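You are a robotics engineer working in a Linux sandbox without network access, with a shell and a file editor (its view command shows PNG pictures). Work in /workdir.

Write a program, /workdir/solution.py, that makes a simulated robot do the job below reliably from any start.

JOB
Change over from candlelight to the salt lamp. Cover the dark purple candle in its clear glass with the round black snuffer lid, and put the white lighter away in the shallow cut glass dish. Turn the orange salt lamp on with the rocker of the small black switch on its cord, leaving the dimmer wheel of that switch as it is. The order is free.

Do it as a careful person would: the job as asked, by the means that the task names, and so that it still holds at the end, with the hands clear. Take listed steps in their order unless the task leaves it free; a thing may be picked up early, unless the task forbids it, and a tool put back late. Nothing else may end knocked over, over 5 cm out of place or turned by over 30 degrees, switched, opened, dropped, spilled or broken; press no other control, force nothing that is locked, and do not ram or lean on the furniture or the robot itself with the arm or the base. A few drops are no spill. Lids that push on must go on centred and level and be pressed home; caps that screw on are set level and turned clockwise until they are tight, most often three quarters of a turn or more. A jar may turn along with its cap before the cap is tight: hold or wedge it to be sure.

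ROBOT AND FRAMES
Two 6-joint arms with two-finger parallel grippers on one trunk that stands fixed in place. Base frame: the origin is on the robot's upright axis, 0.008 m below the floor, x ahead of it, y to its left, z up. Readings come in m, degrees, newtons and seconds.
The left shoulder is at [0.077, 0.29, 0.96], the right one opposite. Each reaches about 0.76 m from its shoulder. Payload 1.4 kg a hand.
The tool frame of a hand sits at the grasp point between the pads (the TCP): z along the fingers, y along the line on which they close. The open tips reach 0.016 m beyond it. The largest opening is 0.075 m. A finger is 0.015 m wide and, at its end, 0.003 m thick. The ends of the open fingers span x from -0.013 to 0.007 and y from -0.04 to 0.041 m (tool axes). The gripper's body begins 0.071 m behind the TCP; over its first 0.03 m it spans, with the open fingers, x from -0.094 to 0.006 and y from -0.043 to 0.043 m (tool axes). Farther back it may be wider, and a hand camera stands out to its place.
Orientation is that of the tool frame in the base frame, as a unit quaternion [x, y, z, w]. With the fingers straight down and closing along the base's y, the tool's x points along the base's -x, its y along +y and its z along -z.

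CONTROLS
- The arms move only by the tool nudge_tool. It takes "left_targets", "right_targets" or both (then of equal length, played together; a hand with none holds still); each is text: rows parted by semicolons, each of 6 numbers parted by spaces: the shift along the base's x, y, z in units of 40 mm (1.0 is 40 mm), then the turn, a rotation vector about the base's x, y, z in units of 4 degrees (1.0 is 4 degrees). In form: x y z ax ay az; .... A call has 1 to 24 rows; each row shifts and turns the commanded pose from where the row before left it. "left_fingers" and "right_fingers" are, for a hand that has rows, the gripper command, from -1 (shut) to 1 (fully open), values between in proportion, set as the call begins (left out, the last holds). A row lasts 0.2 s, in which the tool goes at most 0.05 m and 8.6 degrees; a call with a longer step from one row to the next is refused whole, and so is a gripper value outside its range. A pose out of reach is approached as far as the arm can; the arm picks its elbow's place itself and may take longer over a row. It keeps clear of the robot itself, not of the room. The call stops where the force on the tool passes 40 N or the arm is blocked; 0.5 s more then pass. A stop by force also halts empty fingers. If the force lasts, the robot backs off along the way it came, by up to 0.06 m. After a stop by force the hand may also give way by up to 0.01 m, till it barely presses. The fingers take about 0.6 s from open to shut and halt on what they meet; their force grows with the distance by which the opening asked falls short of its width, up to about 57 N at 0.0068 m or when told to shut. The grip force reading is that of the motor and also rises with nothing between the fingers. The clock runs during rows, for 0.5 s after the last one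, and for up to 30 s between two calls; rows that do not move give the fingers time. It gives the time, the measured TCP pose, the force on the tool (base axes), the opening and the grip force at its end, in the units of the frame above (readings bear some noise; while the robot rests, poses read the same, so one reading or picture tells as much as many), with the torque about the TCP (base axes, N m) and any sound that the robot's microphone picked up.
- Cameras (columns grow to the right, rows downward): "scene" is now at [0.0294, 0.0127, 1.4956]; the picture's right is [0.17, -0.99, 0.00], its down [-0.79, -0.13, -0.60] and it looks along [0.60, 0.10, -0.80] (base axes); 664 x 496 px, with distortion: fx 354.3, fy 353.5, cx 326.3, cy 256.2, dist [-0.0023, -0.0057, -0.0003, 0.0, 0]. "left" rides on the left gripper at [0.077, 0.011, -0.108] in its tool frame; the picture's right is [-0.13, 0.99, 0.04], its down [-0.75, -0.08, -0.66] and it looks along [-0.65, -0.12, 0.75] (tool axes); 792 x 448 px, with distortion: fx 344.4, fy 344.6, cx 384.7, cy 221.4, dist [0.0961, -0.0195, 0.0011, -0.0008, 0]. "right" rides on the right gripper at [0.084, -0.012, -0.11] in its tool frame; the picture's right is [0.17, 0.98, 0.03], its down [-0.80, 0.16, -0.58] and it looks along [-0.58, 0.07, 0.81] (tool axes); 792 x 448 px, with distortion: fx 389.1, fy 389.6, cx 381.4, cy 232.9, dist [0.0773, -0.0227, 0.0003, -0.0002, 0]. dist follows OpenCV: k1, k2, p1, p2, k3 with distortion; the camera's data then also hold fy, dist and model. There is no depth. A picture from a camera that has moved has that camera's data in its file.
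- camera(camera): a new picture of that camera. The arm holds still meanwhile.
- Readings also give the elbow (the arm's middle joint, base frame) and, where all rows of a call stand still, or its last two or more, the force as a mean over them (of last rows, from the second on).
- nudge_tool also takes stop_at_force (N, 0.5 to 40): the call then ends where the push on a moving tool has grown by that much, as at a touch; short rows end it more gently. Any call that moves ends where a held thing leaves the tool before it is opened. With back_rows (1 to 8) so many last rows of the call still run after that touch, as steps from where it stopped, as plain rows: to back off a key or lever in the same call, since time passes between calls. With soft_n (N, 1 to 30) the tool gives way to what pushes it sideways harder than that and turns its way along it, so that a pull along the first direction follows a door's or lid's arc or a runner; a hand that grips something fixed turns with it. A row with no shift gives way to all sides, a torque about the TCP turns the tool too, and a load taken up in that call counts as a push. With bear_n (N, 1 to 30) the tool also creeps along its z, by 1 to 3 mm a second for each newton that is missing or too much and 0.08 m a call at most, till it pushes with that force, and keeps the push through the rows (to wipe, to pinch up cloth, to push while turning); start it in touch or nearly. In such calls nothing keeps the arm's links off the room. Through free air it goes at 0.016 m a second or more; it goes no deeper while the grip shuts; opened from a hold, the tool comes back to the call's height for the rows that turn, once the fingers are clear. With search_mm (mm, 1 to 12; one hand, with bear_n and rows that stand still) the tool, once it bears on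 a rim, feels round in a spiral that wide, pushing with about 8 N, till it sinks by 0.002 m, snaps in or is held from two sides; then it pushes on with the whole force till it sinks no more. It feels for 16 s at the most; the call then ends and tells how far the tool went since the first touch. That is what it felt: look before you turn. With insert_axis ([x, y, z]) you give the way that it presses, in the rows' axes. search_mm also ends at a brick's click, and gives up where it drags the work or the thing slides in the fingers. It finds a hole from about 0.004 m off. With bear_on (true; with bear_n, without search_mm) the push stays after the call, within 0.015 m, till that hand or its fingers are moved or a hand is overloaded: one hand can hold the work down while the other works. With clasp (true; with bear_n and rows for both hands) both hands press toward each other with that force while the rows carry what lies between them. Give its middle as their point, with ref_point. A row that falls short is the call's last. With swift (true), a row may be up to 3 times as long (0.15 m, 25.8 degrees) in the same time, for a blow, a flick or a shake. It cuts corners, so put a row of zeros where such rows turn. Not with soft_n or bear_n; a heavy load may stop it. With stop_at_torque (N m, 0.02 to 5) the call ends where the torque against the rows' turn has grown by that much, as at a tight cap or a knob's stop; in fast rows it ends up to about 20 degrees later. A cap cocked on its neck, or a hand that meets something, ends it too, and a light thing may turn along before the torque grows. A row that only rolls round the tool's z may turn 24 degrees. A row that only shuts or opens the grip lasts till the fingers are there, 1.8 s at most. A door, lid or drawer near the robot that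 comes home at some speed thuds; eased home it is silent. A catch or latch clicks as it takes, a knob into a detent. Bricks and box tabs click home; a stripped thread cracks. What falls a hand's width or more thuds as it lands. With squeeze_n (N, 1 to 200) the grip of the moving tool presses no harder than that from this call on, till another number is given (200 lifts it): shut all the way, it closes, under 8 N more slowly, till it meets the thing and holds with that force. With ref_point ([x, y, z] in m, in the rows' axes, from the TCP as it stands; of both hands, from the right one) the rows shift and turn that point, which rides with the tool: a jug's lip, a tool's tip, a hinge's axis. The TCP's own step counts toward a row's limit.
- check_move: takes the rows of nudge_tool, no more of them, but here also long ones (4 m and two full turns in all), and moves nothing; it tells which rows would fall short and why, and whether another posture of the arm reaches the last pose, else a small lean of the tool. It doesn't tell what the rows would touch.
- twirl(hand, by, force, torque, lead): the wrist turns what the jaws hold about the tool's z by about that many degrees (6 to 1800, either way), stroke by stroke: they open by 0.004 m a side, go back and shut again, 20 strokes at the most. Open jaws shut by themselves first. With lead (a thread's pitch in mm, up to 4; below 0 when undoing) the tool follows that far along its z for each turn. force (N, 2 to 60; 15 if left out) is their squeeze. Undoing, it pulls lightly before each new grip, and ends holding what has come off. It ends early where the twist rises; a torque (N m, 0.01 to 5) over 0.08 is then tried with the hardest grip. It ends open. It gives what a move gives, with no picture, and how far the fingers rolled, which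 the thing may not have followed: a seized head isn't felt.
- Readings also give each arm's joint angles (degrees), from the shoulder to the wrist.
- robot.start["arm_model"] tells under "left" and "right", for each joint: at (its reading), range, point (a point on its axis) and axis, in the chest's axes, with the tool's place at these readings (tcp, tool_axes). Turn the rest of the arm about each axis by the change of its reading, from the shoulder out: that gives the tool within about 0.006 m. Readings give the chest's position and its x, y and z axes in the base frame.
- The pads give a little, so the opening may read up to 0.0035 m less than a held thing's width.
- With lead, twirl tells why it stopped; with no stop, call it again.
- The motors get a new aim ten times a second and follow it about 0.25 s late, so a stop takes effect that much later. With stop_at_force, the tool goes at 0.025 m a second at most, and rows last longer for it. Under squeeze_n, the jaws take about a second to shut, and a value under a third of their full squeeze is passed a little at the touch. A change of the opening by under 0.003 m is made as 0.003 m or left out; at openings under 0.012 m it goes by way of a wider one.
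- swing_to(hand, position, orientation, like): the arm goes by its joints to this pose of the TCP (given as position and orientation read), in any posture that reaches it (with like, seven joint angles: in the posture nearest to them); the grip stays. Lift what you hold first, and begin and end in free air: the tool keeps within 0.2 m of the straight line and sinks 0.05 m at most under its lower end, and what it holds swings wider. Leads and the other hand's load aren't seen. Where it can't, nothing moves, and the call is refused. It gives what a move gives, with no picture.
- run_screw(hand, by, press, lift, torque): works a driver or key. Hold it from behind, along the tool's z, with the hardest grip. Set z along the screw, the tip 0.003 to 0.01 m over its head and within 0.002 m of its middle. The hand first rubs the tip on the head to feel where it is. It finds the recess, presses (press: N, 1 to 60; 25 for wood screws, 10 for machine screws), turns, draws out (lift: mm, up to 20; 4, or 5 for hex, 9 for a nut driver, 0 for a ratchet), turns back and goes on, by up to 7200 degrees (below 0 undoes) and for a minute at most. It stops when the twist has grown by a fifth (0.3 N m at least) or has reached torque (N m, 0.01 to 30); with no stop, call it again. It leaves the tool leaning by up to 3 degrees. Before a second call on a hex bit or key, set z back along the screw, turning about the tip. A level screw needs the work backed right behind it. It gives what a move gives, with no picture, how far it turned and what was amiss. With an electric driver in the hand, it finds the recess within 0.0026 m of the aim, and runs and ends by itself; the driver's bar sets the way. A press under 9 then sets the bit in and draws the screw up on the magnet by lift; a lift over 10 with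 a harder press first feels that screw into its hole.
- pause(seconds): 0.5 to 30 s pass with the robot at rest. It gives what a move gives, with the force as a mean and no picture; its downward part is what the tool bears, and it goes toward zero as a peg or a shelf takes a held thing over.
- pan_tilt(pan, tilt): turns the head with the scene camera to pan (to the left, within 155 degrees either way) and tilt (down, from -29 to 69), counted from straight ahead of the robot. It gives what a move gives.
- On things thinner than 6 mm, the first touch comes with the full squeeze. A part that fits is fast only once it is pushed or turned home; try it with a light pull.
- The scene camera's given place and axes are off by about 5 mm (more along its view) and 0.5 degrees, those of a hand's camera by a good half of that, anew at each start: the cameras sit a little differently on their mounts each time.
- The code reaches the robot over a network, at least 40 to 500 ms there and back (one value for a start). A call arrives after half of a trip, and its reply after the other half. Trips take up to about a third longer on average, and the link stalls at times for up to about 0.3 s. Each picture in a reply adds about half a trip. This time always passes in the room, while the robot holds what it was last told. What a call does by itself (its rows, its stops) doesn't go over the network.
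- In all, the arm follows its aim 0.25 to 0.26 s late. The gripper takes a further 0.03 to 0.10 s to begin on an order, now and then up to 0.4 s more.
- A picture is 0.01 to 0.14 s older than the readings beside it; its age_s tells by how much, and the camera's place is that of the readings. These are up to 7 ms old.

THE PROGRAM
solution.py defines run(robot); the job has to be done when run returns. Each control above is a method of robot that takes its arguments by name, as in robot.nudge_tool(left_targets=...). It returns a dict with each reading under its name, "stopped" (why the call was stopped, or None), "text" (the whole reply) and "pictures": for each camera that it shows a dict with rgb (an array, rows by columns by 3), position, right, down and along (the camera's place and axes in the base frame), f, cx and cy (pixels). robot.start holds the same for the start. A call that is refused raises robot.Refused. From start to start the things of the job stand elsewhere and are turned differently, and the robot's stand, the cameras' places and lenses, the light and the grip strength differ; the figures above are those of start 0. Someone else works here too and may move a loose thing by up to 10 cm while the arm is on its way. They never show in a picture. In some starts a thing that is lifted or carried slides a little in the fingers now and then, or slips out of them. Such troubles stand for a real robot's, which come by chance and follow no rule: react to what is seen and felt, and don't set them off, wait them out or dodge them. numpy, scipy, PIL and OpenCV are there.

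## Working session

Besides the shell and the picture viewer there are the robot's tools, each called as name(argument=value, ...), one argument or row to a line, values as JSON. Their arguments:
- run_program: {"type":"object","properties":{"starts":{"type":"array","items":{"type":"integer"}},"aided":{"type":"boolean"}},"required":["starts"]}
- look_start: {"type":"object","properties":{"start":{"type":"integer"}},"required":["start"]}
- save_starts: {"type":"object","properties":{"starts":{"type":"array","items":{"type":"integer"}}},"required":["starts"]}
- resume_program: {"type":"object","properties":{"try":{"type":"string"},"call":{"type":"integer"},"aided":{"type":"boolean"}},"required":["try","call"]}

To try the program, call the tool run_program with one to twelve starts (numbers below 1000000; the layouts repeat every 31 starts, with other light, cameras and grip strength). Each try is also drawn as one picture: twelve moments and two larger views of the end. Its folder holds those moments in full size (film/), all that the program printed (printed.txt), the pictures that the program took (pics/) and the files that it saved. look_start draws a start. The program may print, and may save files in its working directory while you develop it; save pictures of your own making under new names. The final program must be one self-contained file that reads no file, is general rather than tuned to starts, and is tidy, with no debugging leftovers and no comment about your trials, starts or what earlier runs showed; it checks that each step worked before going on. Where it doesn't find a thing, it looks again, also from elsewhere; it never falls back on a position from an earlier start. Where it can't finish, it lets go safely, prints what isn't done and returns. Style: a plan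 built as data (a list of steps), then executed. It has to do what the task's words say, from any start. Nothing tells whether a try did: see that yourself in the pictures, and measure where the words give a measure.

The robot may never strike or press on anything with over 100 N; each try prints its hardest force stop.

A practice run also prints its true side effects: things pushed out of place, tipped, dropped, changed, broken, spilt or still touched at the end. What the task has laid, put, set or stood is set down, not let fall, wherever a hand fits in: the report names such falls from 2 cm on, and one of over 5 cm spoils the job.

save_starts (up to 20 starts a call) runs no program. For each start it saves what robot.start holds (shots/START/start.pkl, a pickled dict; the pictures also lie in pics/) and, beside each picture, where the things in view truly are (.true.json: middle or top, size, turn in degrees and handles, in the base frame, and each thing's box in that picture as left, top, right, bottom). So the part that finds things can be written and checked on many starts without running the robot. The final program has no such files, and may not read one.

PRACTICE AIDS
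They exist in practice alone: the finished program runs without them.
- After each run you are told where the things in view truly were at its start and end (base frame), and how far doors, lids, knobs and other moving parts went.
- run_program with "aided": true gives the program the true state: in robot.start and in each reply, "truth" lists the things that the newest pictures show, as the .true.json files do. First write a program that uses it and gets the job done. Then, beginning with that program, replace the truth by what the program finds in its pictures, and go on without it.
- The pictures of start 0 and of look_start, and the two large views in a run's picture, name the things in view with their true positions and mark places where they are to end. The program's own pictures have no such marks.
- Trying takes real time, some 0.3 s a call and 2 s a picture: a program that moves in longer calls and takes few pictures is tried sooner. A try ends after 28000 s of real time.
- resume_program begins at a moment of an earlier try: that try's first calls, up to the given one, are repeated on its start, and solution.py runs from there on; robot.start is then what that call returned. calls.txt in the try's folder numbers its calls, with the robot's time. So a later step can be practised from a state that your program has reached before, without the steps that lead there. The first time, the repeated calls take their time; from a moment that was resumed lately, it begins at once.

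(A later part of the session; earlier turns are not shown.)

run_program(
  starts=[320,321,322,323,324],
)

```text
start 320: the program ran to its end; ended at 283 s after 153 calls; force stops 0; side effects: none; picture: runs/054_start320/film.png
truly, at the start (base frame, m): candle snuffer lid middle [0.463, -0.343, 0.777], turned -54.0 degrees; glass candle middle [0.442, -0.466, 0.802], turned 2.0 degrees; lighter middle [0.351, -0.51, 0.769], turned 172.0 degrees; cut glass dish middle [0.337, -0.338, 0.775], turned 162.0 degrees; lipstick cap middle [0.317, -0.221, 0.813], turned -161.0 degrees; lipstick cap middle [0.355, -0.25, 0.813], turned -149.0 degrees; lipstick middle [0.317, -0.221, 0.797], turned -161.0 degrees; lipstick middle [0.355, -0.25, 0.797], turned -149.0 degrees; lipstick cap middle [0.422, -0.261, 0.813], turned 177.0 degrees; lipstick middle [0.422, -0.261, 0.797], turned 177.0 degrees; lighter button middle [0.314, -0.499, 0.769], slid to -0.0 (shut 0.0, open 0.004); palette lid middle [0.524, -0.237, 0.774], turned to -0.0 degrees (shut 0.0, open 135.0); eyeshadow palette middle [0.524, -0.237, 0.768], turned -141.0 degrees; makeup sponge middle [0.535, -0.432, 0.782]; nail polish cap middle [0.576, -0.388, 0.801], turned 165.0 degrees; eyeshadow pot lid middle [0.58, -0.316, 0.784], turned 169.0 degrees
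truly, at the end (base frame, m): candle snuffer lid middle [0.442, -0.465, 0.853], turned 24.0 degrees; glass candle middle [0.442, -0.466, 0.802], turned 2.0 degrees; lighter middle [0.327, -0.343, 0.787], turned -155.0 degrees; cut glass dish middle [0.338, -0.338, 0.775], turned 162.0 degrees
truly, parts that move: lighter button slides from 0 (shut) to 4 (open) mm: -0 at the start, -0 to -0 on the way, -0 at the end; palette lid turns from 0 (shut) to 135 (open) degrees: -0 at the start, -0 to -0 on the way, -0 at the end; sliding window slides from 0 (shut) to 400 (open) mm: 0 at the start, 0 to 0 on the way, 0 at the end; salt lamp switch turns from -12 (shut) to 12 (open) degrees: -12 at the start, -12 to 12 on the way, 12 at the end; dimmer dial turns from -120 (shut) to 120 (open) degrees: 120 at the start, 120 to 120 on the way, 120 at the end

start 321: the program ran to its end; ended at 405 s after 208 calls; force stops 0; side effects: none; picture: runs/054_start321/film.png
truly, at the start (base frame, m): candle snuffer lid middle [0.411, 0.214, 0.77], turned 113.0 degrees; glass candle middle [0.476, 0.136, 0.795], turned -61.0 degrees; lighter middle [0.604, 0.135, 0.763], turned 39.0 degrees; cut glass dish middle [0.548, 0.246, 0.768], turned -140.0 degrees; salt lamp switch middle [0.657, -0.059, 0.772], turned to -12.0 degrees (shut -12.0, open 12.0); lipstick cap middle [0.357, 0.341, 0.807], turned -129.0 degrees; lipstick cap middle [0.418, 0.3, 0.807], turned -139.0 degrees; lipstick middle [0.357, 0.341, 0.79], turned -129.0 degrees; lipstick cap middle [0.446, 0.335, 0.807], turned -94.0 degrees; lipstick middle [0.418, 0.3, 0.79], turned -139.0 degrees; lipstick middle [0.446, 0.335, 0.79], turned -94.0 degrees; palette lid middle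 [0.523, 0.39, 0.768], turned to -0.0 degrees (shut 0.0, open 135.0); eyeshadow palette middle [0.523, 0.39, 0.761], turned -73.0 degrees; eyeshadow pot lid middle [0.597, 0.339, 0.777], turned -139.0 degrees; eyeshadow pot middle [0.597, 0.339, 0.768], turned -139.0 degrees; dimmer dial middle [0.637, -0.036, 0.776], turned to 120.0 degrees (shut -120.0, open 120.0)
truly, at the end (base frame, m): candle snuffer lid middle [0.551, 0.072, 0.847], turned 104.0 degrees; glass candle middle [0.549, 0.073, 0.795], turned -62.0 degrees; lighter middle [0.546, 0.234, 0.781], turned 85.0 degrees; cut glass dish middle [0.548, 0.246, 0.768], turned -140.0 degrees; salt lamp switch middle [0.657, -0.059, 0.772], turned to 12.0 degrees (shut -12.0, open 12.0)
truly, parts that move: salt lamp switch turns from -12 (shut) to 12 (open) degrees: -12 at the start, -12 to 12 on the way, 12 at the end; palette lid turns from 0 (shut) to 135 (open) degrees: -0 at the start, -0 to -0 on the way, -0 at the end; dimmer dial turns from -120 (shut) to 120 (open) degrees: 120 at the start, 120 to 120 on the way, 120 at the end; lighter button slides from 0 (shut) to 4 (open) mm: -0 at the start, -0 to -0 on the way, -0 at the end
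Setback: the left arm was stopped: stopped in row 4 (left hand): the held thing left the tool; the commanded pose is now the measured one

start 322: the program ran to its end; ended at 365 s after 158 calls; force stops 0; side effects: none; picture: runs/054_start322/film.png
truly, at the start (base frame, m): candle snuffer lid middle [0.464, 0.04, 0.778], turned -116.0 degrees; glass candle middle [0.535, -0.05, 0.803], turned 178.0 degrees; lighter middle [0.685, -0.013, 0.771], turned 41.0 degrees; cut glass dish middle [0.562, 0.09, 0.776], turned -75.0 degrees; salt lamp switch middle [0.733, -0.197, 0.779], turned to -12.0 degrees (shut -12.0, open 12.0); lipstick cap middle [0.435, 0.159, 0.814], turned -97.0 degrees; lipstick cap middle [0.455, 0.108, 0.814], turned -167.0 degrees; lipstick middle [0.435, 0.159, 0.798], turned -97.0 degrees; lipstick cap middle [0.485, 0.15, 0.814], turned -132.0 degrees; lipstick middle [0.455, 0.108, 0.798], turned -167.0 degrees; lipstick middle [0.485, 0.15, 0.798], turned -132.0 degrees; palette lid middle [0.518, 0.243, 0.776], turned to -0.0 degrees (shut 0.0, open 135.0); eyeshadow palette middle [0.518, 0.243, 0.769], turned -75.0 degrees; eyeshadow pot lid middle [0.626, 0.223, 0.785], turned -120.0 degrees; eyeshadow pot middle [0.626, 0.223, 0.775], turned -120.0 degrees; swatch card middle [0.602, 0.334, 0.765], turned -126.0 degrees
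truly, at the end (base frame, m): candle snuffer lid middle [0.537, -0.049, 0.854], turned -164.0 degrees; glass candle middle [0.535, -0.05, 0.803], turned 178.0 degrees; lighter middle [0.549, 0.082, 0.789], turned 49.0 degrees; cut glass dish middle [0.559, 0.09, 0.776], turned -74.0 degrees; salt lamp switch middle [0.733, -0.197, 0.779], turned to 12.0 degrees (shut -12.0, open 12.0)
truly, parts that move: salt lamp switch turns from -12 (shut) to 12 (open) degrees: -12 at the start, -12 to 12 on the way, 12 at the end; palette lid turns from 0 (shut) to 135 (open) degrees: -0 at the start, -0 to -0 on the way, -0 at the end; dimmer dial turns from -120 (shut) to 120 (open) degrees: 120 at the start, 120 to 120 on the way, 120 at the end; lighter button slides from 0 (shut) to 4 (open) mm: -0 at the start, -0 to -0 on the way, -0 at the end

start 323: the program ran to its end; ended at 298 s after 153 calls; force stops 0; side effects: none; picture: runs/054_start323/film.png
truly, at the start (base frame, m): candle snuffer lid middle [0.479, 0.056, 0.777], turned 169.0 degrees; glass candle middle [0.675, -0.035, 0.802], turned -119.0 degrees; lighter middle [0.604, 0.025, 0.769], turned 52.0 degrees; cut glass dish middle [0.572, 0.122, 0.775], turned -121.0 degrees; salt lamp switch middle [0.752, -0.169, 0.778], turned to -12.0 degrees (shut -12.0, open 12.0); lipstick cap middle [0.372, 0.16, 0.813], turned -155.0 degrees; lipstick middle [0.372, 0.16, 0.797], turned -155.0 degrees; lipstick cap middle [0.457, 0.195, 0.813], turned 178.0 degrees; lipstick middle [0.457, 0.195, 0.797], turned 178.0 degrees; lipstick cap middle [0.507, 0.208, 0.813], turned -135.0 degrees; lipstick middle [0.507, 0.208, 0.797], turned -135.0 degrees; palette lid middle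 [0.559, 0.297, 0.775], turned to -0.0 degrees (shut 0.0, open 135.0); eyeshadow palette middle [0.559, 0.298, 0.768], turned -53.0 degrees; eyeshadow pot lid middle [0.628, 0.197, 0.784], turned -124.0 degrees; eyeshadow pot middle [0.628, 0.197, 0.774], turned -124.0 degrees; lighter button middle [0.632, 0.051, 0.769], slid to -0.0 (shut 0.0, open 0.004)
truly, at the end (base frame, m): candle snuffer lid middle [0.676, -0.034, 0.853], turned 151.0 degrees; glass candle middle [0.675, -0.035, 0.802], turned -119.0 degrees; lighter middle [0.586, 0.125, 0.788], turned 13.0 degrees; cut glass dish middle [0.572, 0.122, 0.775], turned -121.0 degrees; salt lamp switch middle [0.752, -0.169, 0.778], turned to 12.0 degrees (shut -12.0, open 12.0)
truly, parts that move: salt lamp switch turns from -12 (shut) to 12 (open) degrees: -12 at the start, -12 to 12 on the way, 12 at the end; palette lid turns from 0 (shut) to 135 (open) degrees: -0 at the start, -0 to -0 on the way, -0 at the end; lighter button slides from 0 (shut) to 4 (open) mm: -0 at the start, -0 to -0 on the way, -0 at the end; dimmer dial turns from -120 (shut) to 120 (open) degrees: 120 at the start, 120 to 120 on the way, 120 at the end; sliding window slides from 0 (shut) to 400 (open) mm: 0 at the start, 0 to 0 on the way, 0 at the end

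start 324: the program ran to its end; ended at 432 s after 176 calls; force stops 0; side effects: none; picture: runs/054_start324/film.png
truly, at the start (base frame, m): candle snuffer lid middle [0.593, 0.2, 0.771], turned 40.0 degrees; glass candle middle [0.59, 0.024, 0.796], turned -164.0 degrees; lighter middle [0.672, 0.051, 0.764], turned 82.0 degrees; cut glass dish middle [0.521, 0.139, 0.769], turned -138.0 degrees; salt lamp switch middle [0.738, -0.128, 0.773], turned to -12.0 degrees (shut -12.0, open 12.0); lipstick cap middle [0.411, 0.232, 0.808], turned -166.0 degrees; lipstick middle [0.411, 0.232, 0.791], turned -166.0 degrees; lipstick cap middle [0.461, 0.235, 0.808], turned -167.0 degrees; lipstick middle [0.461, 0.235, 0.791], turned -167.0 degrees; lipstick cap middle [0.514, 0.235, 0.808], turned -136.0 degrees; lipstick middle [0.514, 0.235, 0.791], turned -136.0 degrees; palette lid middle [0.564, 0.322, 0.769], turned to -0.0 degrees (shut 0.0, open 135.0); eyeshadow palette middle [0.564, 0.322, 0.762], turned -109.0 degrees
truly, at the end (base frame, m): candle snuffer lid middle [0.587, 0.023, 0.848], turned -38.0 degrees; glass candle middle [0.59, 0.024, 0.796], turned -164.0 degrees; lighter middle [0.51, 0.142, 0.782], turned 172.0 degrees; cut glass dish middle [0.521, 0.139, 0.769], turned -138.0 degrees; salt lamp switch middle [0.738, -0.128, 0.773], turned to 12.0 degrees (shut -12.0, open 12.0)
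truly, parts that move: salt lamp switch turns from -12 (shut) to 12 (open) degrees: -12 at the start, -12 to 12 on the way, 12 at the end; palette lid turns from 0 (shut) to 135 (open) degrees: -0 at the start, -0 to -0 on the way, -0 at the end; lighter button slides from 0 (shut) to 4 (open) mm: -0 at the start, -0 to -0 on the way, -0 at the end; dimmer dial turns from -120 (shut) to 120 (open) degrees: 120 at the start, 120 to 120 on the way, 120 at the end
```

run_program(
  starts=[325,326,327,328,329,330],
)

```text
start 325: the program ran to its end; ended at 454 s after 226 calls; force stops 0; side effects: none; picture: runs/055_start325/film.png
truly, at the start (base frame, m): candle snuffer lid middle [0.486, -0.073, 0.767], turned 47.0 degrees; glass candle middle [0.582, -0.113, 0.792], turned 168.0 degrees; lighter middle [0.643, -0.098, 0.76], turned -60.0 degrees; cut glass dish middle [0.555, 0.043, 0.765], turned -137.0 degrees; salt lamp switch middle [0.661, -0.263, 0.769], turned to -12.0 degrees (shut -12.0, open 12.0); lipstick cap middle [0.397, 0.024, 0.804], turned -144.0 degrees; lipstick middle [0.397, 0.024, 0.787], turned -144.0 degrees; lipstick cap middle [0.445, 0.106, 0.804], turned -174.0 degrees; lipstick cap middle [0.455, 0.038, 0.804], turned -123.0 degrees; lipstick middle [0.445, 0.106, 0.787], turned -174.0 degrees; lipstick middle [0.455, 0.038, 0.787], turned -123.0 degrees; dimmer dial middle [0.641, -0.239, 0.773], turned to 120.0 degrees (shut -120.0, open 120.0); cord switch middle [0.651, -0.251, 0.761], turned 129.0 degrees; palette lid middle [0.533, 0.232, 0.765], turned to -0.0 degrees (shut 0.0, open 135.0); eyeshadow palette middle [0.533, 0.232, 0.758], turned -65.0 degrees; lighter button middle [0.656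, -0.133, 0.76], slid to -0.0 (shut 0.0, open 0.004)
truly, at the end (base frame, m): candle snuffer lid middle [0.586, -0.111, 0.843], turned 35.0 degrees; glass candle middle [0.583, -0.112, 0.792], turned 167.0 degrees; lighter middle [0.552, 0.03, 0.778], turned 79.0 degrees; cut glass dish middle [0.555, 0.043, 0.765], turned -137.0 degrees; salt lamp switch middle [0.661, -0.263, 0.769], turned to 12.0 degrees (shut -12.0, open 12.0)
truly, parts that move: salt lamp switch turns from -12 (shut) to 12 (open) degrees: -12 at the start, -12 to 12 on the way, 12 at the end; dimmer dial turns from -120 (shut) to 120 (open) degrees: 120 at the start, 120 to 120 on the way, 120 at the end; palette lid turns from 0 (shut) to 135 (open) degrees: -0 at the start, -0 to -0 on the way, -0 at the end; lighter button slides from 0 (shut) to 4 (open) mm: -0 at the start, -0 to -0 on the way, -0 at the end; sliding window slides from 0 (shut) to 400 (open) mm: 0 at the start, 0 to 0 on the way, 0 at the end

start 326: the program ran to its end; ended at 374 s after 194 calls; force stops 0; side effects: none; picture: runs/055_start326/film.png
truly, at the start (base frame, m): candle snuffer lid middle [0.591, 0.127, 0.778], turned -157.0 degrees; glass candle middle [0.636, -0.093, 0.803], turned -86.0 degrees; lighter middle [0.691, 0.037, 0.77], turned 70.0 degrees; cut glass dish middle [0.537, 0.006, 0.776], turned -145.0 degrees; salt lamp switch middle [0.732, -0.205, 0.779], turned to -12.0 degrees (shut -12.0, open 12.0); lipstick cap middle [0.475, 0.192, 0.814], turned -162.0 degrees; lipstick cap middle [0.522, 0.125, 0.814], turned -149.0 degrees; lipstick middle [0.475, 0.192, 0.798], turned -162.0 degrees; lipstick middle [0.522, 0.125, 0.798], turned -149.0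 degrees; dimmer dial middle [0.711, -0.182, 0.783], turned to 120.0 degrees (shut -120.0, open 120.0); cord switch middle [0.722, -0.193, 0.772], turned 132.0 degrees; lipstick cap middle [0.525, 0.168, 0.814], turned -138.0 degrees; lipstick middle [0.525, 0.168, 0.798], turned -138.0 degrees; palette lid middle [0.588, 0.246, 0.775], turned to -0.0 degrees (shut 0.0, open 135.0)
truly, at the end (base frame, m): candle snuffer lid middle [0.637, -0.089, 0.854], turned 163.0 degrees; glass candle middle [0.636, -0.093, 0.803], turned -86.0 degrees; lighter middle [0.534, -0.005, 0.788], turned 80.0 degrees; cut glass dish middle [0.536, 0.006, 0.776], turned -147.0 degrees
truly, parts that move: salt lamp switch turns from -12 (shut) to 12 (open) degrees: -12 at the start, -12 to 12 on the way, 12 at the end; dimmer dial turns from -120 (shut) to 120 (open) degrees: 120 at the start, 120 to 120 on the way, 120 at the end; palette lid turns from 0 (shut) to 135 (open) degrees: -0 at the start, -0 to -0 on the way, -0 at the end; lighter button slides from 0 (shut) to 4 (open) mm: -0 at the start, -0 to -0 on the way, -0 at the end

start 327: the program ran to its end; ended at 590 s after 301 calls; force stops 1, the hardest at 40 N; side effects: none; picture: runs/055_start327/film.png
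truly, at the start (base frame, m): candle snuffer lid middle [0.528, 0.12, 0.779], turned 171.0 degrees; glass candle middle [0.615, 0.074, 0.804], turned 47.0 degrees; lighter middle [0.717, 0.067, 0.772], turned -34.0 degrees; cut glass dish middle [0.623, 0.209, 0.777], turned -143.0 degrees; salt lamp switch middle [0.732, -0.109, 0.78], turned to -12.0 degrees (shut -12.0, open 12.0); lipstick cap middle [0.452, 0.204, 0.815], turned -116.0 degrees; lipstick middle [0.452, 0.204, 0.799], turned -116.0 degrees; lipstick cap middle [0.458, 0.288, 0.815], turned 177.0 degrees; lipstick middle [0.458, 0.288, 0.799], turned 177.0 degrees; lipstick cap middle [0.544, 0.258, 0.815], turned -149.0 degrees; lipstick middle [0.544, 0.258, 0.799], turned -149.0 degrees
truly, at the end (base frame, m): candle snuffer lid middle [0.616, 0.071, 0.855], turned 165.0 degrees; glass candle middle [0.618, 0.071, 0.804], turned 48.0 degrees; lighter middle [0.61, 0.202, 0.79], turned 20.0 degrees; cut glass dish middle [0.622, 0.208, 0.777], turned -141.0 degrees; salt lamp switch middle [0.732, -0.109, 0.78], turned to 12.0 degrees (shut -12.0, open 12.0)
truly, parts that move: salt lamp switch turns from -12 (shut) to 12 (open) degrees: -12 at the start, -12 to 12 on the way, 12 at the end; palette lid turns from 0 (shut) to 135 (open) degrees: -0 at the start, -0 to -0 on the way, -0 at the end; dimmer dial turns from -120 (shut) to 120 (open) degrees: 120 at the start, 120 to 120 on the way, 120 at the end; lighter button slides from 0 (shut) to 4 (open) mm: -0 at the start, -0 to -0 on the way, -0 at the end; sliding window slides from 0 (shut) to 400 (open) mm: 0 at the start, 0 to 0 on the way, 0 at the end
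Setback: the right arm was stopped: stopped in row 4 (right hand): the force on the tool passed its limit at 40 N (the readings are from after the stop); the commanded pose is now the measured one

start 328: the program ran to its end; ended at 531 s after 266 calls; force stops 0; side effects: none; picture: runs/055_start328/film.png
truly, at the start (base frame, m): candle snuffer lid middle [0.485, -0.007, 0.778], turned -28.0 degrees; glass candle middle [0.604, -0.142, 0.803], turned 134.0 degrees; lighter middle [0.731, -0.103, 0.77], turned 53.0 degrees; cut glass dish middle [0.599, 0.003, 0.776], turned 122.0 degrees; salt lamp switch middle [0.743, -0.287, 0.779], turned to -12.0 degrees (shut -12.0, open 12.0); lipstick cap middle [0.403, 0.077, 0.814], turned -148.0 degrees; lipstick middle [0.403, 0.077, 0.798], turned -148.0 degrees; lipstick cap middle [0.453, 0.087, 0.814], turned -151.0 degrees; lipstick middle [0.453, 0.087, 0.798], turned -151.0 degrees; lipstick cap middle [0.547, 0.121, 0.814], turned -119.0 degrees; lipstick middle [0.547, 0.121, 0.798], turned -119.0 degrees; palette lid middle [0.613, 0.199, 0.776], turned to -0.0 degrees (shut 0.0, open 135.0); eyeshadow palette middle [0.613, 0.199, 0.769], turned -35.0 degrees
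truly, at the end (base frame, m): candle snuffer lid middle [0.606, -0.139, 0.854], turned -46.0 degrees; glass candle middle [0.604, -0.14, 0.803], turned 134.0 degrees; lighter middle [0.589, 0.005, 0.789], turned -13.0 degrees; cut glass dish middle [0.607, 0.001, 0.776], turned 113.0 degrees; salt lamp switch middle [0.743, -0.287, 0.779], turned to 12.0 degrees (shut -12.0, open 12.0)
truly, parts that move: salt lamp switch turns from -12 (shut) to 12 (open) degrees: -12 at the start, -12 to 12 on the way, 12 at the end; palette lid turns from 0 (shut) to 135 (open) degrees: -0 at the start, -0 to -0 on the way, -0 at the end; dimmer dial turns from -120 (shut) to 120 (open) degrees: 120 at the start, 120 to 120 on the way, 120 at the end; lighter button slides from 0 (shut) to 4 (open) mm: -0 at the start, -0 to -0 on the way, -0 at the end

start 329: the program ran to its end; ended at 287 s after 143 calls; force stops 1, the hardest at 40 N; side effects: none; picture: runs/055_start329/film.png
truly, at the start (base frame, m): candle snuffer lid middle [0.427, -0.257, 0.782], turned -17.0 degrees; glass candle middle [0.449, -0.418, 0.807], turned 9.0 degrees; lighter middle [0.609, -0.372, 0.775], turned -143.0 degrees; cut glass dish middle [0.575, -0.291, 0.78], turned -165.0 degrees; salt lamp switch middle [0.493, -0.609, 0.783], turned to -12.0 degrees (shut -12.0, open 12.0); lipstick cap middle [0.425, -0.159, 0.818], turned 149.0 degrees; lipstick middle [0.425, -0.159, 0.802], turned 149.0 degrees; lipstick cap middle [0.474, -0.127, 0.818], turned -114.0 degrees; dimmer dial middle [0.489, -0.578, 0.787], turned to 120.0 degrees (shut -120.0, open 120.0); lipstick middle [0.474, -0.127, 0.802], turned -114.0 degrees; cord switch middle [0.491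, -0.593, 0.776], turned 97.0 degrees; salt lamp middle [0.592, -0.599, 0.865], turned 96.0 degrees; lipstick cap middle [0.545, -0.161, 0.818], turned 168.0 degrees; lighter button middle [0.575, -0.39, 0.775], slid to -0.0 (shut 0.0, open 0.004); salt lamp lead middle [0.53, -0.643, 0.774]; lipstick middle [0.545, -0.161, 0.802], turned 168.0 degrees
truly, at the end (base frame, m): candle snuffer lid middle [0.446, -0.421, 0.858], turned -18.0 degrees; glass candle middle [0.449, -0.418, 0.807], turned 9.0 degrees; lighter middle [0.565, -0.285, 0.793], turned 149.0 degrees; cut glass dish middle [0.574, -0.291, 0.78], turned -166.0 degrees; salt lamp switch middle [0.493, -0.609, 0.783], turned to 12.0 degrees (shut -12.0, open 12.0)
truly, parts that move: salt lamp switch turns from -12 (shut) to 12 (open) degrees: -12 at the start, -12 to 12 on the way, 12 at the end; dimmer dial turns from -120 (shut) to 120 (open) degrees: 120 at the start, 120 to 120 on the way, 120 at the end; lighter button slides from 0 (shut) to 4 (open) mm: -0 at the start, -0 to -0 on the way, -0 at the end; sliding window slides from 0 (shut) to 400 (open) mm: 0 at the start, 0 to 0 on the way, 0 at the end; palette lid turns from 0 (shut) to 135 (open) degrees: -0 at the start, -0 to -0 on the way, -0 at the end
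Setback: the right arm was stopped: stopped in row 3 (right hand): the force on the tool passed its limit at 40 N (the readings are from after the stop); the commanded pose is now the measured one

start 330: the program ran to its end; ended at 644 s after 318 calls; force stops 0; side effects: none; picture: runs/055_start330/film.png
truly, at the start (base frame, m): candle snuffer lid middle [0.406, -0.425, 0.78], turned 83.0 degrees; glass candle middle [0.28, -0.561, 0.805], turned -32.0 degrees; lighter middle [0.394, -0.584, 0.773], turned 1.0 degrees; cut glass dish middle [0.296, -0.409, 0.778], turned 82.0 degrees; lipstick cap middle [0.344, -0.315, 0.816], turned -153.0 degrees; lipstick cap middle [0.365, -0.262, 0.816], turned 177.0 degrees; lipstick middle [0.344, -0.315, 0.8], turned -153.0 degrees; lipstick cap middle [0.409, -0.303, 0.816], turned -152.0 degrees; lipstick middle [0.365, -0.262, 0.8], turned 177.0 degrees; lipstick middle [0.409, -0.303, 0.8], turned -152.0 degrees; palette lid middle [0.511, -0.317, 0.778], turned to -0.0 degrees (shut 0.0, open 135.0); eyeshadow palette middle [0.511, -0.317, 0.771], turned -140.0 degrees; eyeshadow pot lid middle [0.488, -0.441, 0.787], turned -151.0 degrees; eyeshadow pot middle [0.488, -0.441, 0.778], turned -151.0 degrees; nail polish cap middle [0.55, -0.477, 0.804], turned 162.0 degrees; makeup sponge middle [0.507, -0.519, 0.786]
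truly, at the end (base frame, m): candle snuffer lid middle [0.267, -0.623, 0.856], turned 3.0 degrees; lighter middle [0.287, -0.416, 0.791], turned 37.0 degrees; cut glass dish middle [0.296, -0.409, 0.778], turned 82.0 degrees
truly, parts that move: palette lid turns from 0 (shut) to 135 (open) degrees: -0 at the start, -0 to -0 on the way, -0 at the end; salt lamp switch turns from -12 (shut) to 12 (open) degrees: -12 at the start, -12 to 12 on the way, 12 at the end; lighter button slides from 0 (shut) to 4 (open) mm: -0 at the start, -0 to -0 on the way, -0 at the end; dimmer dial turns from -120 (shut) to 120 (open) degrees: 120 at the start, 120 to 120 on the way, 120 at the end; sliding window slides from 0 (shut) to 400 (open) mm: 0 at the start, 0 to 0 on the way, 0 at the end
Setback: the candle is nowhere in sight
```

```bash
cd /workdir && python3 dev/t78.py 055_start330 "[0.28,-0.561,0.805]" "[0.267,-0.623,0.805]" c330.png scene 0 400; python3 dev/t78.py 055_start330 "[0.28,-0.561,0.805]" "[0.267,-0.623,0.805]" c330b.png scene,right 255 400;  python3 dev/t78.py 055_start329 "[0.575,-0.291,0.78]" "[0.493,-0.609,0.783]" c329.png scene 0 400; cat runs/055_start329/calls.txt | awk '{printf "%s:%s:%s  ", $1,$2,substr($4,1,3)}'; ls runs/055_start329/pics | grep png | tr '\n' ' '; sed -n 1,400p src/h_job.py
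```

```text
37
31
24
1:3.5:nud  2:7.7:nud  3:10.9:nud  4:13.8:nud  5:15.3:pan  6:15.8:cam  7:18.0:pan  8:18.4:cam  9:24.5:nud  10:26.0:nud  11:26.4:cam  12:28.8:nud  13:29.2:cam  14:31.8:nud  15:32.2:cam  16:34.8:nud  17:35.3:cam  18:37.6:nud  19:38.0:cam  20:42.0:nud  21:42.4:cam  22:45.0:nud  23:45.5:cam  24:59.7:nud  25:61.0:nud  26:61.4:cam  27:65.9:nud  28:66.2:cam  29:70.3:nud  30:70.8:cam  31:76.9:nud  32:77.3:cam  33:79.9:nud  34:80.3:cam  35:85.5:nud  36:85.9:cam  37:107.9:cam  38:110.1:nud  39:116.1:nud  40:117.4:nud  41:117.9:cam  42:118.5:cam  43:120.3:nud  44:121.7:nud  45:123.2:nud  46:124.5:nud  47:125.9:nud  48:127.2:nud  49:128.5:nud  50:130.4:nud  51:132.3:nud  52:136.5:nud  53:136.9:cam  54:137.5:cam  55:139.2:nud  56:140.5:nud  57:142.0:nud  58:143.3:nud  59:144.6:nud  60:145.9:nud  61:147.2:nud  62:148.7:nud  63:150.4:nud  64:152.5:nud  65:152.9:cam  66:158.6:nud  67:159.0:cam  68:163.5:nud  69:163.9:cam  70:168.4:nud  71:168.9:cam  72:170.1:cam  73:170.7:cam  74:171.3:cam  75:177.3:nud  76:178.6:nud  77:179.1:cam  78:180.8:nud  79:185.9:nud  80:186.4:cam  81:187.0:cam  82:188.8:nud  83:190.2:nud  84:191.8:nud  85:193.3:nud  86:194.6:nud  87:196.0:nud  88:197.7:nud  89:199.3:nud  90:201.1:nud  91:202.8:nud  92:204.5:nud  93:206.3:nud  94:208.2:nud  95:209.5:nud  96:211.5:nud  97:211.9:cam  98:212.5:cam  99:218.2:nud  100:218.5:cam  101:219.1:cam  102:220.8:nud  103:226.8:nud  104:228.1:nud  105:228.5:cam  106:229.2:cam  107:231.0:nud  108:232.3:nud  109:233.6:nud  110:234.9:nud  111:236.3:nud  112:237.7:nud  113:239.0:nud  114:240.9:nud  115:243.7:nud  116:244.1:cam  117:244.7:cam  118:247.2:nud  119:248.5:nud  120:250.1:nud  121:251.4:nud  122:252.8:nud  123:254.1:nud  124:255.4:nud  125:256.9:nud  126:258.2:nud  127:259.5:nud  128:260.8:nud  129:262.6:nud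  130:264.5:nud  131:264.9:cam  132:267.8:nud  133:268.2:cam  134:271.1:nud  135:271.6:cam  136:276.8:nud  137:277.3:cam  138:283.4:nud  139:283.8:cam  140:284.4:cam  141:285.0:cam  142:285.8:cam  143:286.3:cam  000_left.png 000_right.png 000_scene.png 008_scene.png 010_scene.png 014_right.png 016_right.png 019_right.png 021_right.png 024_right.png 026_right.png 029_right.png 033_right.png 036_right.png 038_right.png 041_right.png 043_right.png 046_right.png 047_scene.png 052_right.png 053_scene.png 066_right.png 067_scene.png 079_scene.png 081_right.png 084_right.png 086_right.png 087_scene.png 088_scene.png 089_scene.png 092_scene.png 095_right.png 096_scene.png 114_scene.png 115_scene.png 117_scene.png 118_scene.png 122_right.png 123_scene.png 134_right.png 135_scene.png 150_scene.png 152_right.png 154_right.png 156_right.png 159_scene.png 160_scene.png 161_scene.png 162_scene.png 163_scene.png # ---------------------------------------------------------------------------
# The job.
# ---------------------------------------------------------------------------

AWKWARD, SKIM = 11, 0.015
SQUEEZE = {"lid": 200, "lighter": 200, "candle": 25}
# Presses to try: the place along the switch and beyond its middle line, and the greatest force.
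PRESSES = [(-0.021, 0.0015, 15), (-0.02, 0.0015, 18), (-0.023, 0.003, 21),
           (-0.0185, 0.0015, 21), (-0.022, -0.001, 27), (-0.024, 0.001, 27)]
ROCKER_TOP = 0.0165
# How far the fingertips seem to sink for each newton, as the links bend.
FLEX = 0.0007


def hover_over(scene, move, name):
    """Goes over a pose, with a last look at the named thing and its neighbours on the way.

    Returns the shift by which that look corrects the thing's place."""
    if move.cost >= NEVER:
        scene.doubt(name)
        raise Setback(f"the {name} is out of reach")
    arm, known = scene.use(move.arm), scene.things[name]
    if not arm.hold and abs(arm.grip - move.opening) > 0.002:
        arm.fingers(move.opening)
    posture = arm.solve(move.position + HOVER * UP, move.axes)
    arm.travel(scene.room, last_lookout(arm, scene.room, known, scene.screens(name), posture))
    view = arm.look()
    shift = scene.sight_offset(name, view)
    if shift is None:
        scene.doubt(name)
    if moved := scene.check(view, scene.look_with_head()):
        raise Setback(f"the {moved[0]} is no longer where it was")
    arm.travel(scene.room, posture, 0.02)
    return scene.things[name].foot - known.foot if shift is None else shift


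def touch_down(arm, position):
    """Lowers the tool till it rests lightly at a position, anew if it lands beside it."""
    aim = position
    for tries_left in (2, 1, 0):
        arm.creep(aim + 0.005 * UP)
        lead = arm.lead
        arm.line(aim - 0.002 * UP, pace=0.004)
        if arm.pose()[0][2] > aim[2] + 0.001:
            arm.bear(1.5)
        if arm.pose()[0][2] > aim[2] + 0.009 and not arm.hold:
            arm.blocked.append(arm.solve(*arm.goal))
            arm.rise(HOVER)
            raise Setback("the hand has come to rest on something")
        miss = (arm.pose()[0] - position) * [1, 1, 0]
        if norm(miss) < 0.003 or not tries_left:
            return
        aim = aim - 0.7 * miss
        arm.line(aim + 0.025 * UP, lead=lead - arm.lead)


def push(scene, name, move):
    arm, stroke = move.arm, move.end
    shift = hover_over(scene, move, name)
    scene.doubt(name)
    arm.creep(move.position + shift)
    arm.creep(stroke.position + shift, stroke.axes)
    scene.things[name] = Thing(name, stroke.pose, scene.table)
    arm.line(arm.goal[0] - 0.005 * unit(stroke.shift))
    arm.rise(HOVER)


def lay_flat(scene, name, move):
    arm, (position, axes) = move.arm, move.end
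    shift = hover_over(scene, move, name)
    scene.doubt(name)
    arm.creep(move.position + shift)
    arm.fingers(0, squeeze_n=SQUEEZE[name])
    arm.line(position + shift, axes, 0.02)
    arm.fingers(LIGHTER_SIZE[2] + RELEASE)
    arm.line(arm.goal[0] - 0.03 * axes[:, 2])
    arm.rise(HOVER)


def take(scene, name, move, lift):
    arm, thing = move.arm, scene.things[name]
    shift = hover_over(scene, move, name)
    scene.doubt(name)
    touch_down(arm, move.position + shift + (0.002 * UP if TIP_HEIGHT[name] else 0))
    arm.fingers(0, squeeze_n=SQUEEZE[name])
    p, R = arm.pose()
    yaw = thing.yaw + wrap(bearing(np.cross(R[:, 1], UP)) - thing.yaw, 180)
    pad = (p - shift + R @ PAD - thing.foot) @ turn(2, yaw)
    axes = turn(2, -yaw) @ R
    arm.hold = Hold(name, pad * [1, 0, 1] - axes @ PAD, axes)
    del scene.things[name]
    if not arm.has_lost_hold():
        arm.rise(lift)
    if arm.has_lost_hold():
        raise Setback(f"the fingers do not hold the {name}")


def let_go(scene, arm):
    thing, arm.hold = arm.carried(), None
    scene.things[thing.name] = thing
    arm.fingers(HELD_WIDTH[thing.name] + RELEASE)
    arm.rise(HOVER)


def set_down(scene, arm):
    """Sets the held thing on the table beneath it."""
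    touch_down(arm, np.r_[arm.goal[0][:2], scene.table + arm.hold.position[2]])
    let_go(scene, arm)


def park(scene, arm):
    """Sets the held thing on a free part of the table; the candle is never far above one."""
    if arm.hold.name != "candle":
        choices = {worker: grips_for(worker, scene.room, arm.hold.name) for worker in scene.workers}
        move = plan_parking(arm, choices, scene.room)
        if move.cost >= NEVER:
            raise Setback(f"there is no room to set the {arm.hold.name} down")
        arm.travel(scene.room, arm.solve(move.position + HOVER * UP, move.axes))
    set_down(scene, arm)


def deliver(scene, arm):
    """Sets the held thing on its site, or on the table if this hold does not allow that."""
    name = arm.hold.name
    move = plan_setting(arm, scene.room, arm.hold) if name in SITES else cheapest([])
    if move.cost > RELAY + 4:
        return park(scene, arm)
    position = move.position + hover_over(scene, move, SITES[name])
    if arm.has_lost_hold():
        raise Setback(f"the {name} has slipped away")
    touch_down(arm, position)
    return let_go(scene, arm)


def fetch(scene, name, move):
    take(scene, name, move, HOVER)
    deliver(scene, move.arm)


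def carry(scene, name, move):
    foot = scene.things[name].foot
    take(scene, name, move, SKIM)
    scene.homes.setdefault(name, foot)
    move.arm.creep(move.arm.goal[0] + move.end)
    set_down(scene, move.arm)


def put_away(scene, name, attempt):
    """Brings a thing to its site, or else makes it easier to take."""
    thing, room = scene.things[name], scene.room
    choices = {arm: grips_for(arm, room, name) for arm in scene.workers}
    if all(grips.cost.min() >= RELAY for grips in choices.values()):
        scene.doubt(SITES[name])
        raise Setback(f"the {SITES[name]} is out of reach")
    taking = (plan_righting if thing.tipped else plan_taking)(choices, room, thing)
    options = [(taking.cost, lay_flat if thing.tipped else fetch, name, taking)]
    if taking.cost > AWKWARD and not room.is_raised(thing):
        shove, making_way = plan_push(choices, room, thing), plan_making_way(choices, room, thing)
        options += [(shove.cost + 1 + attempt, push, name, shove),
                    (making_way.cost + 1.5 * attempt, carry, "candle", making_way)]
    _, action, handled, move = min(options, key=lambda option: option[0])
    action(scene, handled, move)


def cover(scene, name, attempt):
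    """Puts the lid on the candle; a candle that stands too far off is first brought nearer."""
    if covering_cost(scene.workers, scene.room) > AWKWARD + 2:
        nearing = plan_nearing(scene.workers, scene.room)
        if nearing.cost < NEVER:
            carry(scene, "candle", nearing)
            del scene.homes["candle"]
            return
    put_away(scene, name, attempt)


def lies_on_site(scene, name, tolerance):
    thing, site = scene.things[name], scene.things[SITES[name]]
    return scene.room.is_raised(thing) and norm((thing.foot - site.foot)[:2]) < tolerance


def covers_candle(scene, name):
    return lies_on_site(scene, name, 0.005)


def is_in_dish(scene, name):
    """Whether one end is down inside the dish, rather than both on its rim."""
    lighter, dish = scene.things[name], scene.things["dish"]
    ends = lighter.point(np.stack(mesh([1, -1], [1, -1], [0]), 1) * LIGHTER_SIZE / 2)
    reach = abs((ends - dish.foot) @ turn(2, dish.yaw))[:, :2].reshape(2, -1).max(1)
    return lies_on_site(scene, name, 0.025) and (lighter.slope != 0 or reach.min() < DISH_HALF - 0.009)


def put_back(scene, name, attempt):
    """Returns a thing that had to make way to its place, or as near to it as there is room."""
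    home, foot = scene.homes[name], scene.things[name].foot
    moves = [plan_carry(scene.workers, scene.room, spot - foot) for spot in around(home, 0.018)]
    carry(scene, name, moves[0] if moves[0].cost < AWKWARD else cheapest(moves))


def is_in_its_place(scene, name):
    if name in scene.homes and norm(scene.things[name].foot - scene.homes[name]) < 0.025:
        del scene.homes[name]
    return name not in scene.homes


def press_rocker(scene, name, attempt):
    """Bears down on the rocker's outer end, harder and harder, till it clicks over."""
    if attempt:
        scene.doubt(name)
        if name in scene.check():
            scene.chart()
    switch, (along, beyond, most) = scene.things[name], PRESSES[attempt]
    far_side = np.sign(switch.foot @ heading(switch.yaw + 90))
    move = plan_press(scene.workers, scene.room, switch.point([along, far_side * beyond, ROCKER_TOP]))
    shift = hover_over(scene, move, name)
    arm, position = move.arm, move.position + shift
    touch_down(arm, position + 0.001 * UP)
    lead, tip = arm.lead, lowest_tip(move.axes) @ move.axes
    forces = np.r_[np.arange(0, 9, 1.5), np.arange(9, most + 1, 3)]
    for before, force in zip(forces, forces[1:]):
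        clicked = arm.bear(force - before).get("heard")
        p, R = arm.pose()
        drift = p + R @ tip - position - move.axes @ tip
        if clicked or norm(drift[:2]) > 0.006 or drift[2] < -0.006 - FLEX * force:
            break
    arm.line(arm.goal[0], lead=lead - arm.lead)
    arm.rise(HOVER)


def is_lit(scene, name):
    return scene.lamp_glows()


def recover(scene):
    """After a setback: notes what has left the fingers, and lifts the hand clear."""
    arm = scene.active
    if arm.has_lost_hold():
        thing, arm.hold = arm.carried(), None
        scene.things[thing.name] = Thing(thing.name, thing.pose, scene.table)
        arm.fingers(min(arm.read("opening") + RELEASE, FULL_OPENING))
    if scene.room.clearance(arm, arm.joints(), arm.hand()) < 0.02:
        arm.rise(HOVER)


class Step(NamedTuple):
    title: str
    thing: str
    act: Callable
    is_done: Callable
    attempts: int


PLAN = [
    Step("put the lighter in the dish", "lighter", put_away, is_in_dish, 9),
    Step("put the candle back in its place", "candle", put_back, is_in_its_place, 3),
    Step("turn the lamp on", "switch", press_rocker, is_lit, len(PRESSES)),
    Step("cover the candle", "lid", cover, covers_candle, 8),
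]


def carry_out(scene, step):
    """Works at a step till it is seen to be done; the hands end empty."""
    for attempt in range(step.attempts + 1):
        if scene.lost & {step.thing, SITES.get(step.thing)}:
            break
        try:
            if scene.active.hold:
                deliver(scene, scene.active)
            scene.check(scene.look_with_head())
            if step.is_done(scene, step.thing):
                return True
            if attempt < step.attempts:
                step.act(scene, step.thing, attempt)
        except Setback as setback:
            print(f"Setback: {setback}")
            guarded(recover, scene)
    if scene.active.hold:
        guarded(park, scene, scene.active)
    return False


def work(scene):
    """Goes through the plan, then once more to see that all still holds; returns the steps done."""
    scene.survey()
    for _ in range(2):
        scene.lost.clear()
        done = [step for step in PLAN if carry_out(scene, step)]
        guarded(scene.stand_back)
    return done


def run(robot):
    done = guarded(work, Scene(robot)) or []
    for step in PLAN:
        if step not in done:
            print(f"Not done: {step.title}")
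```

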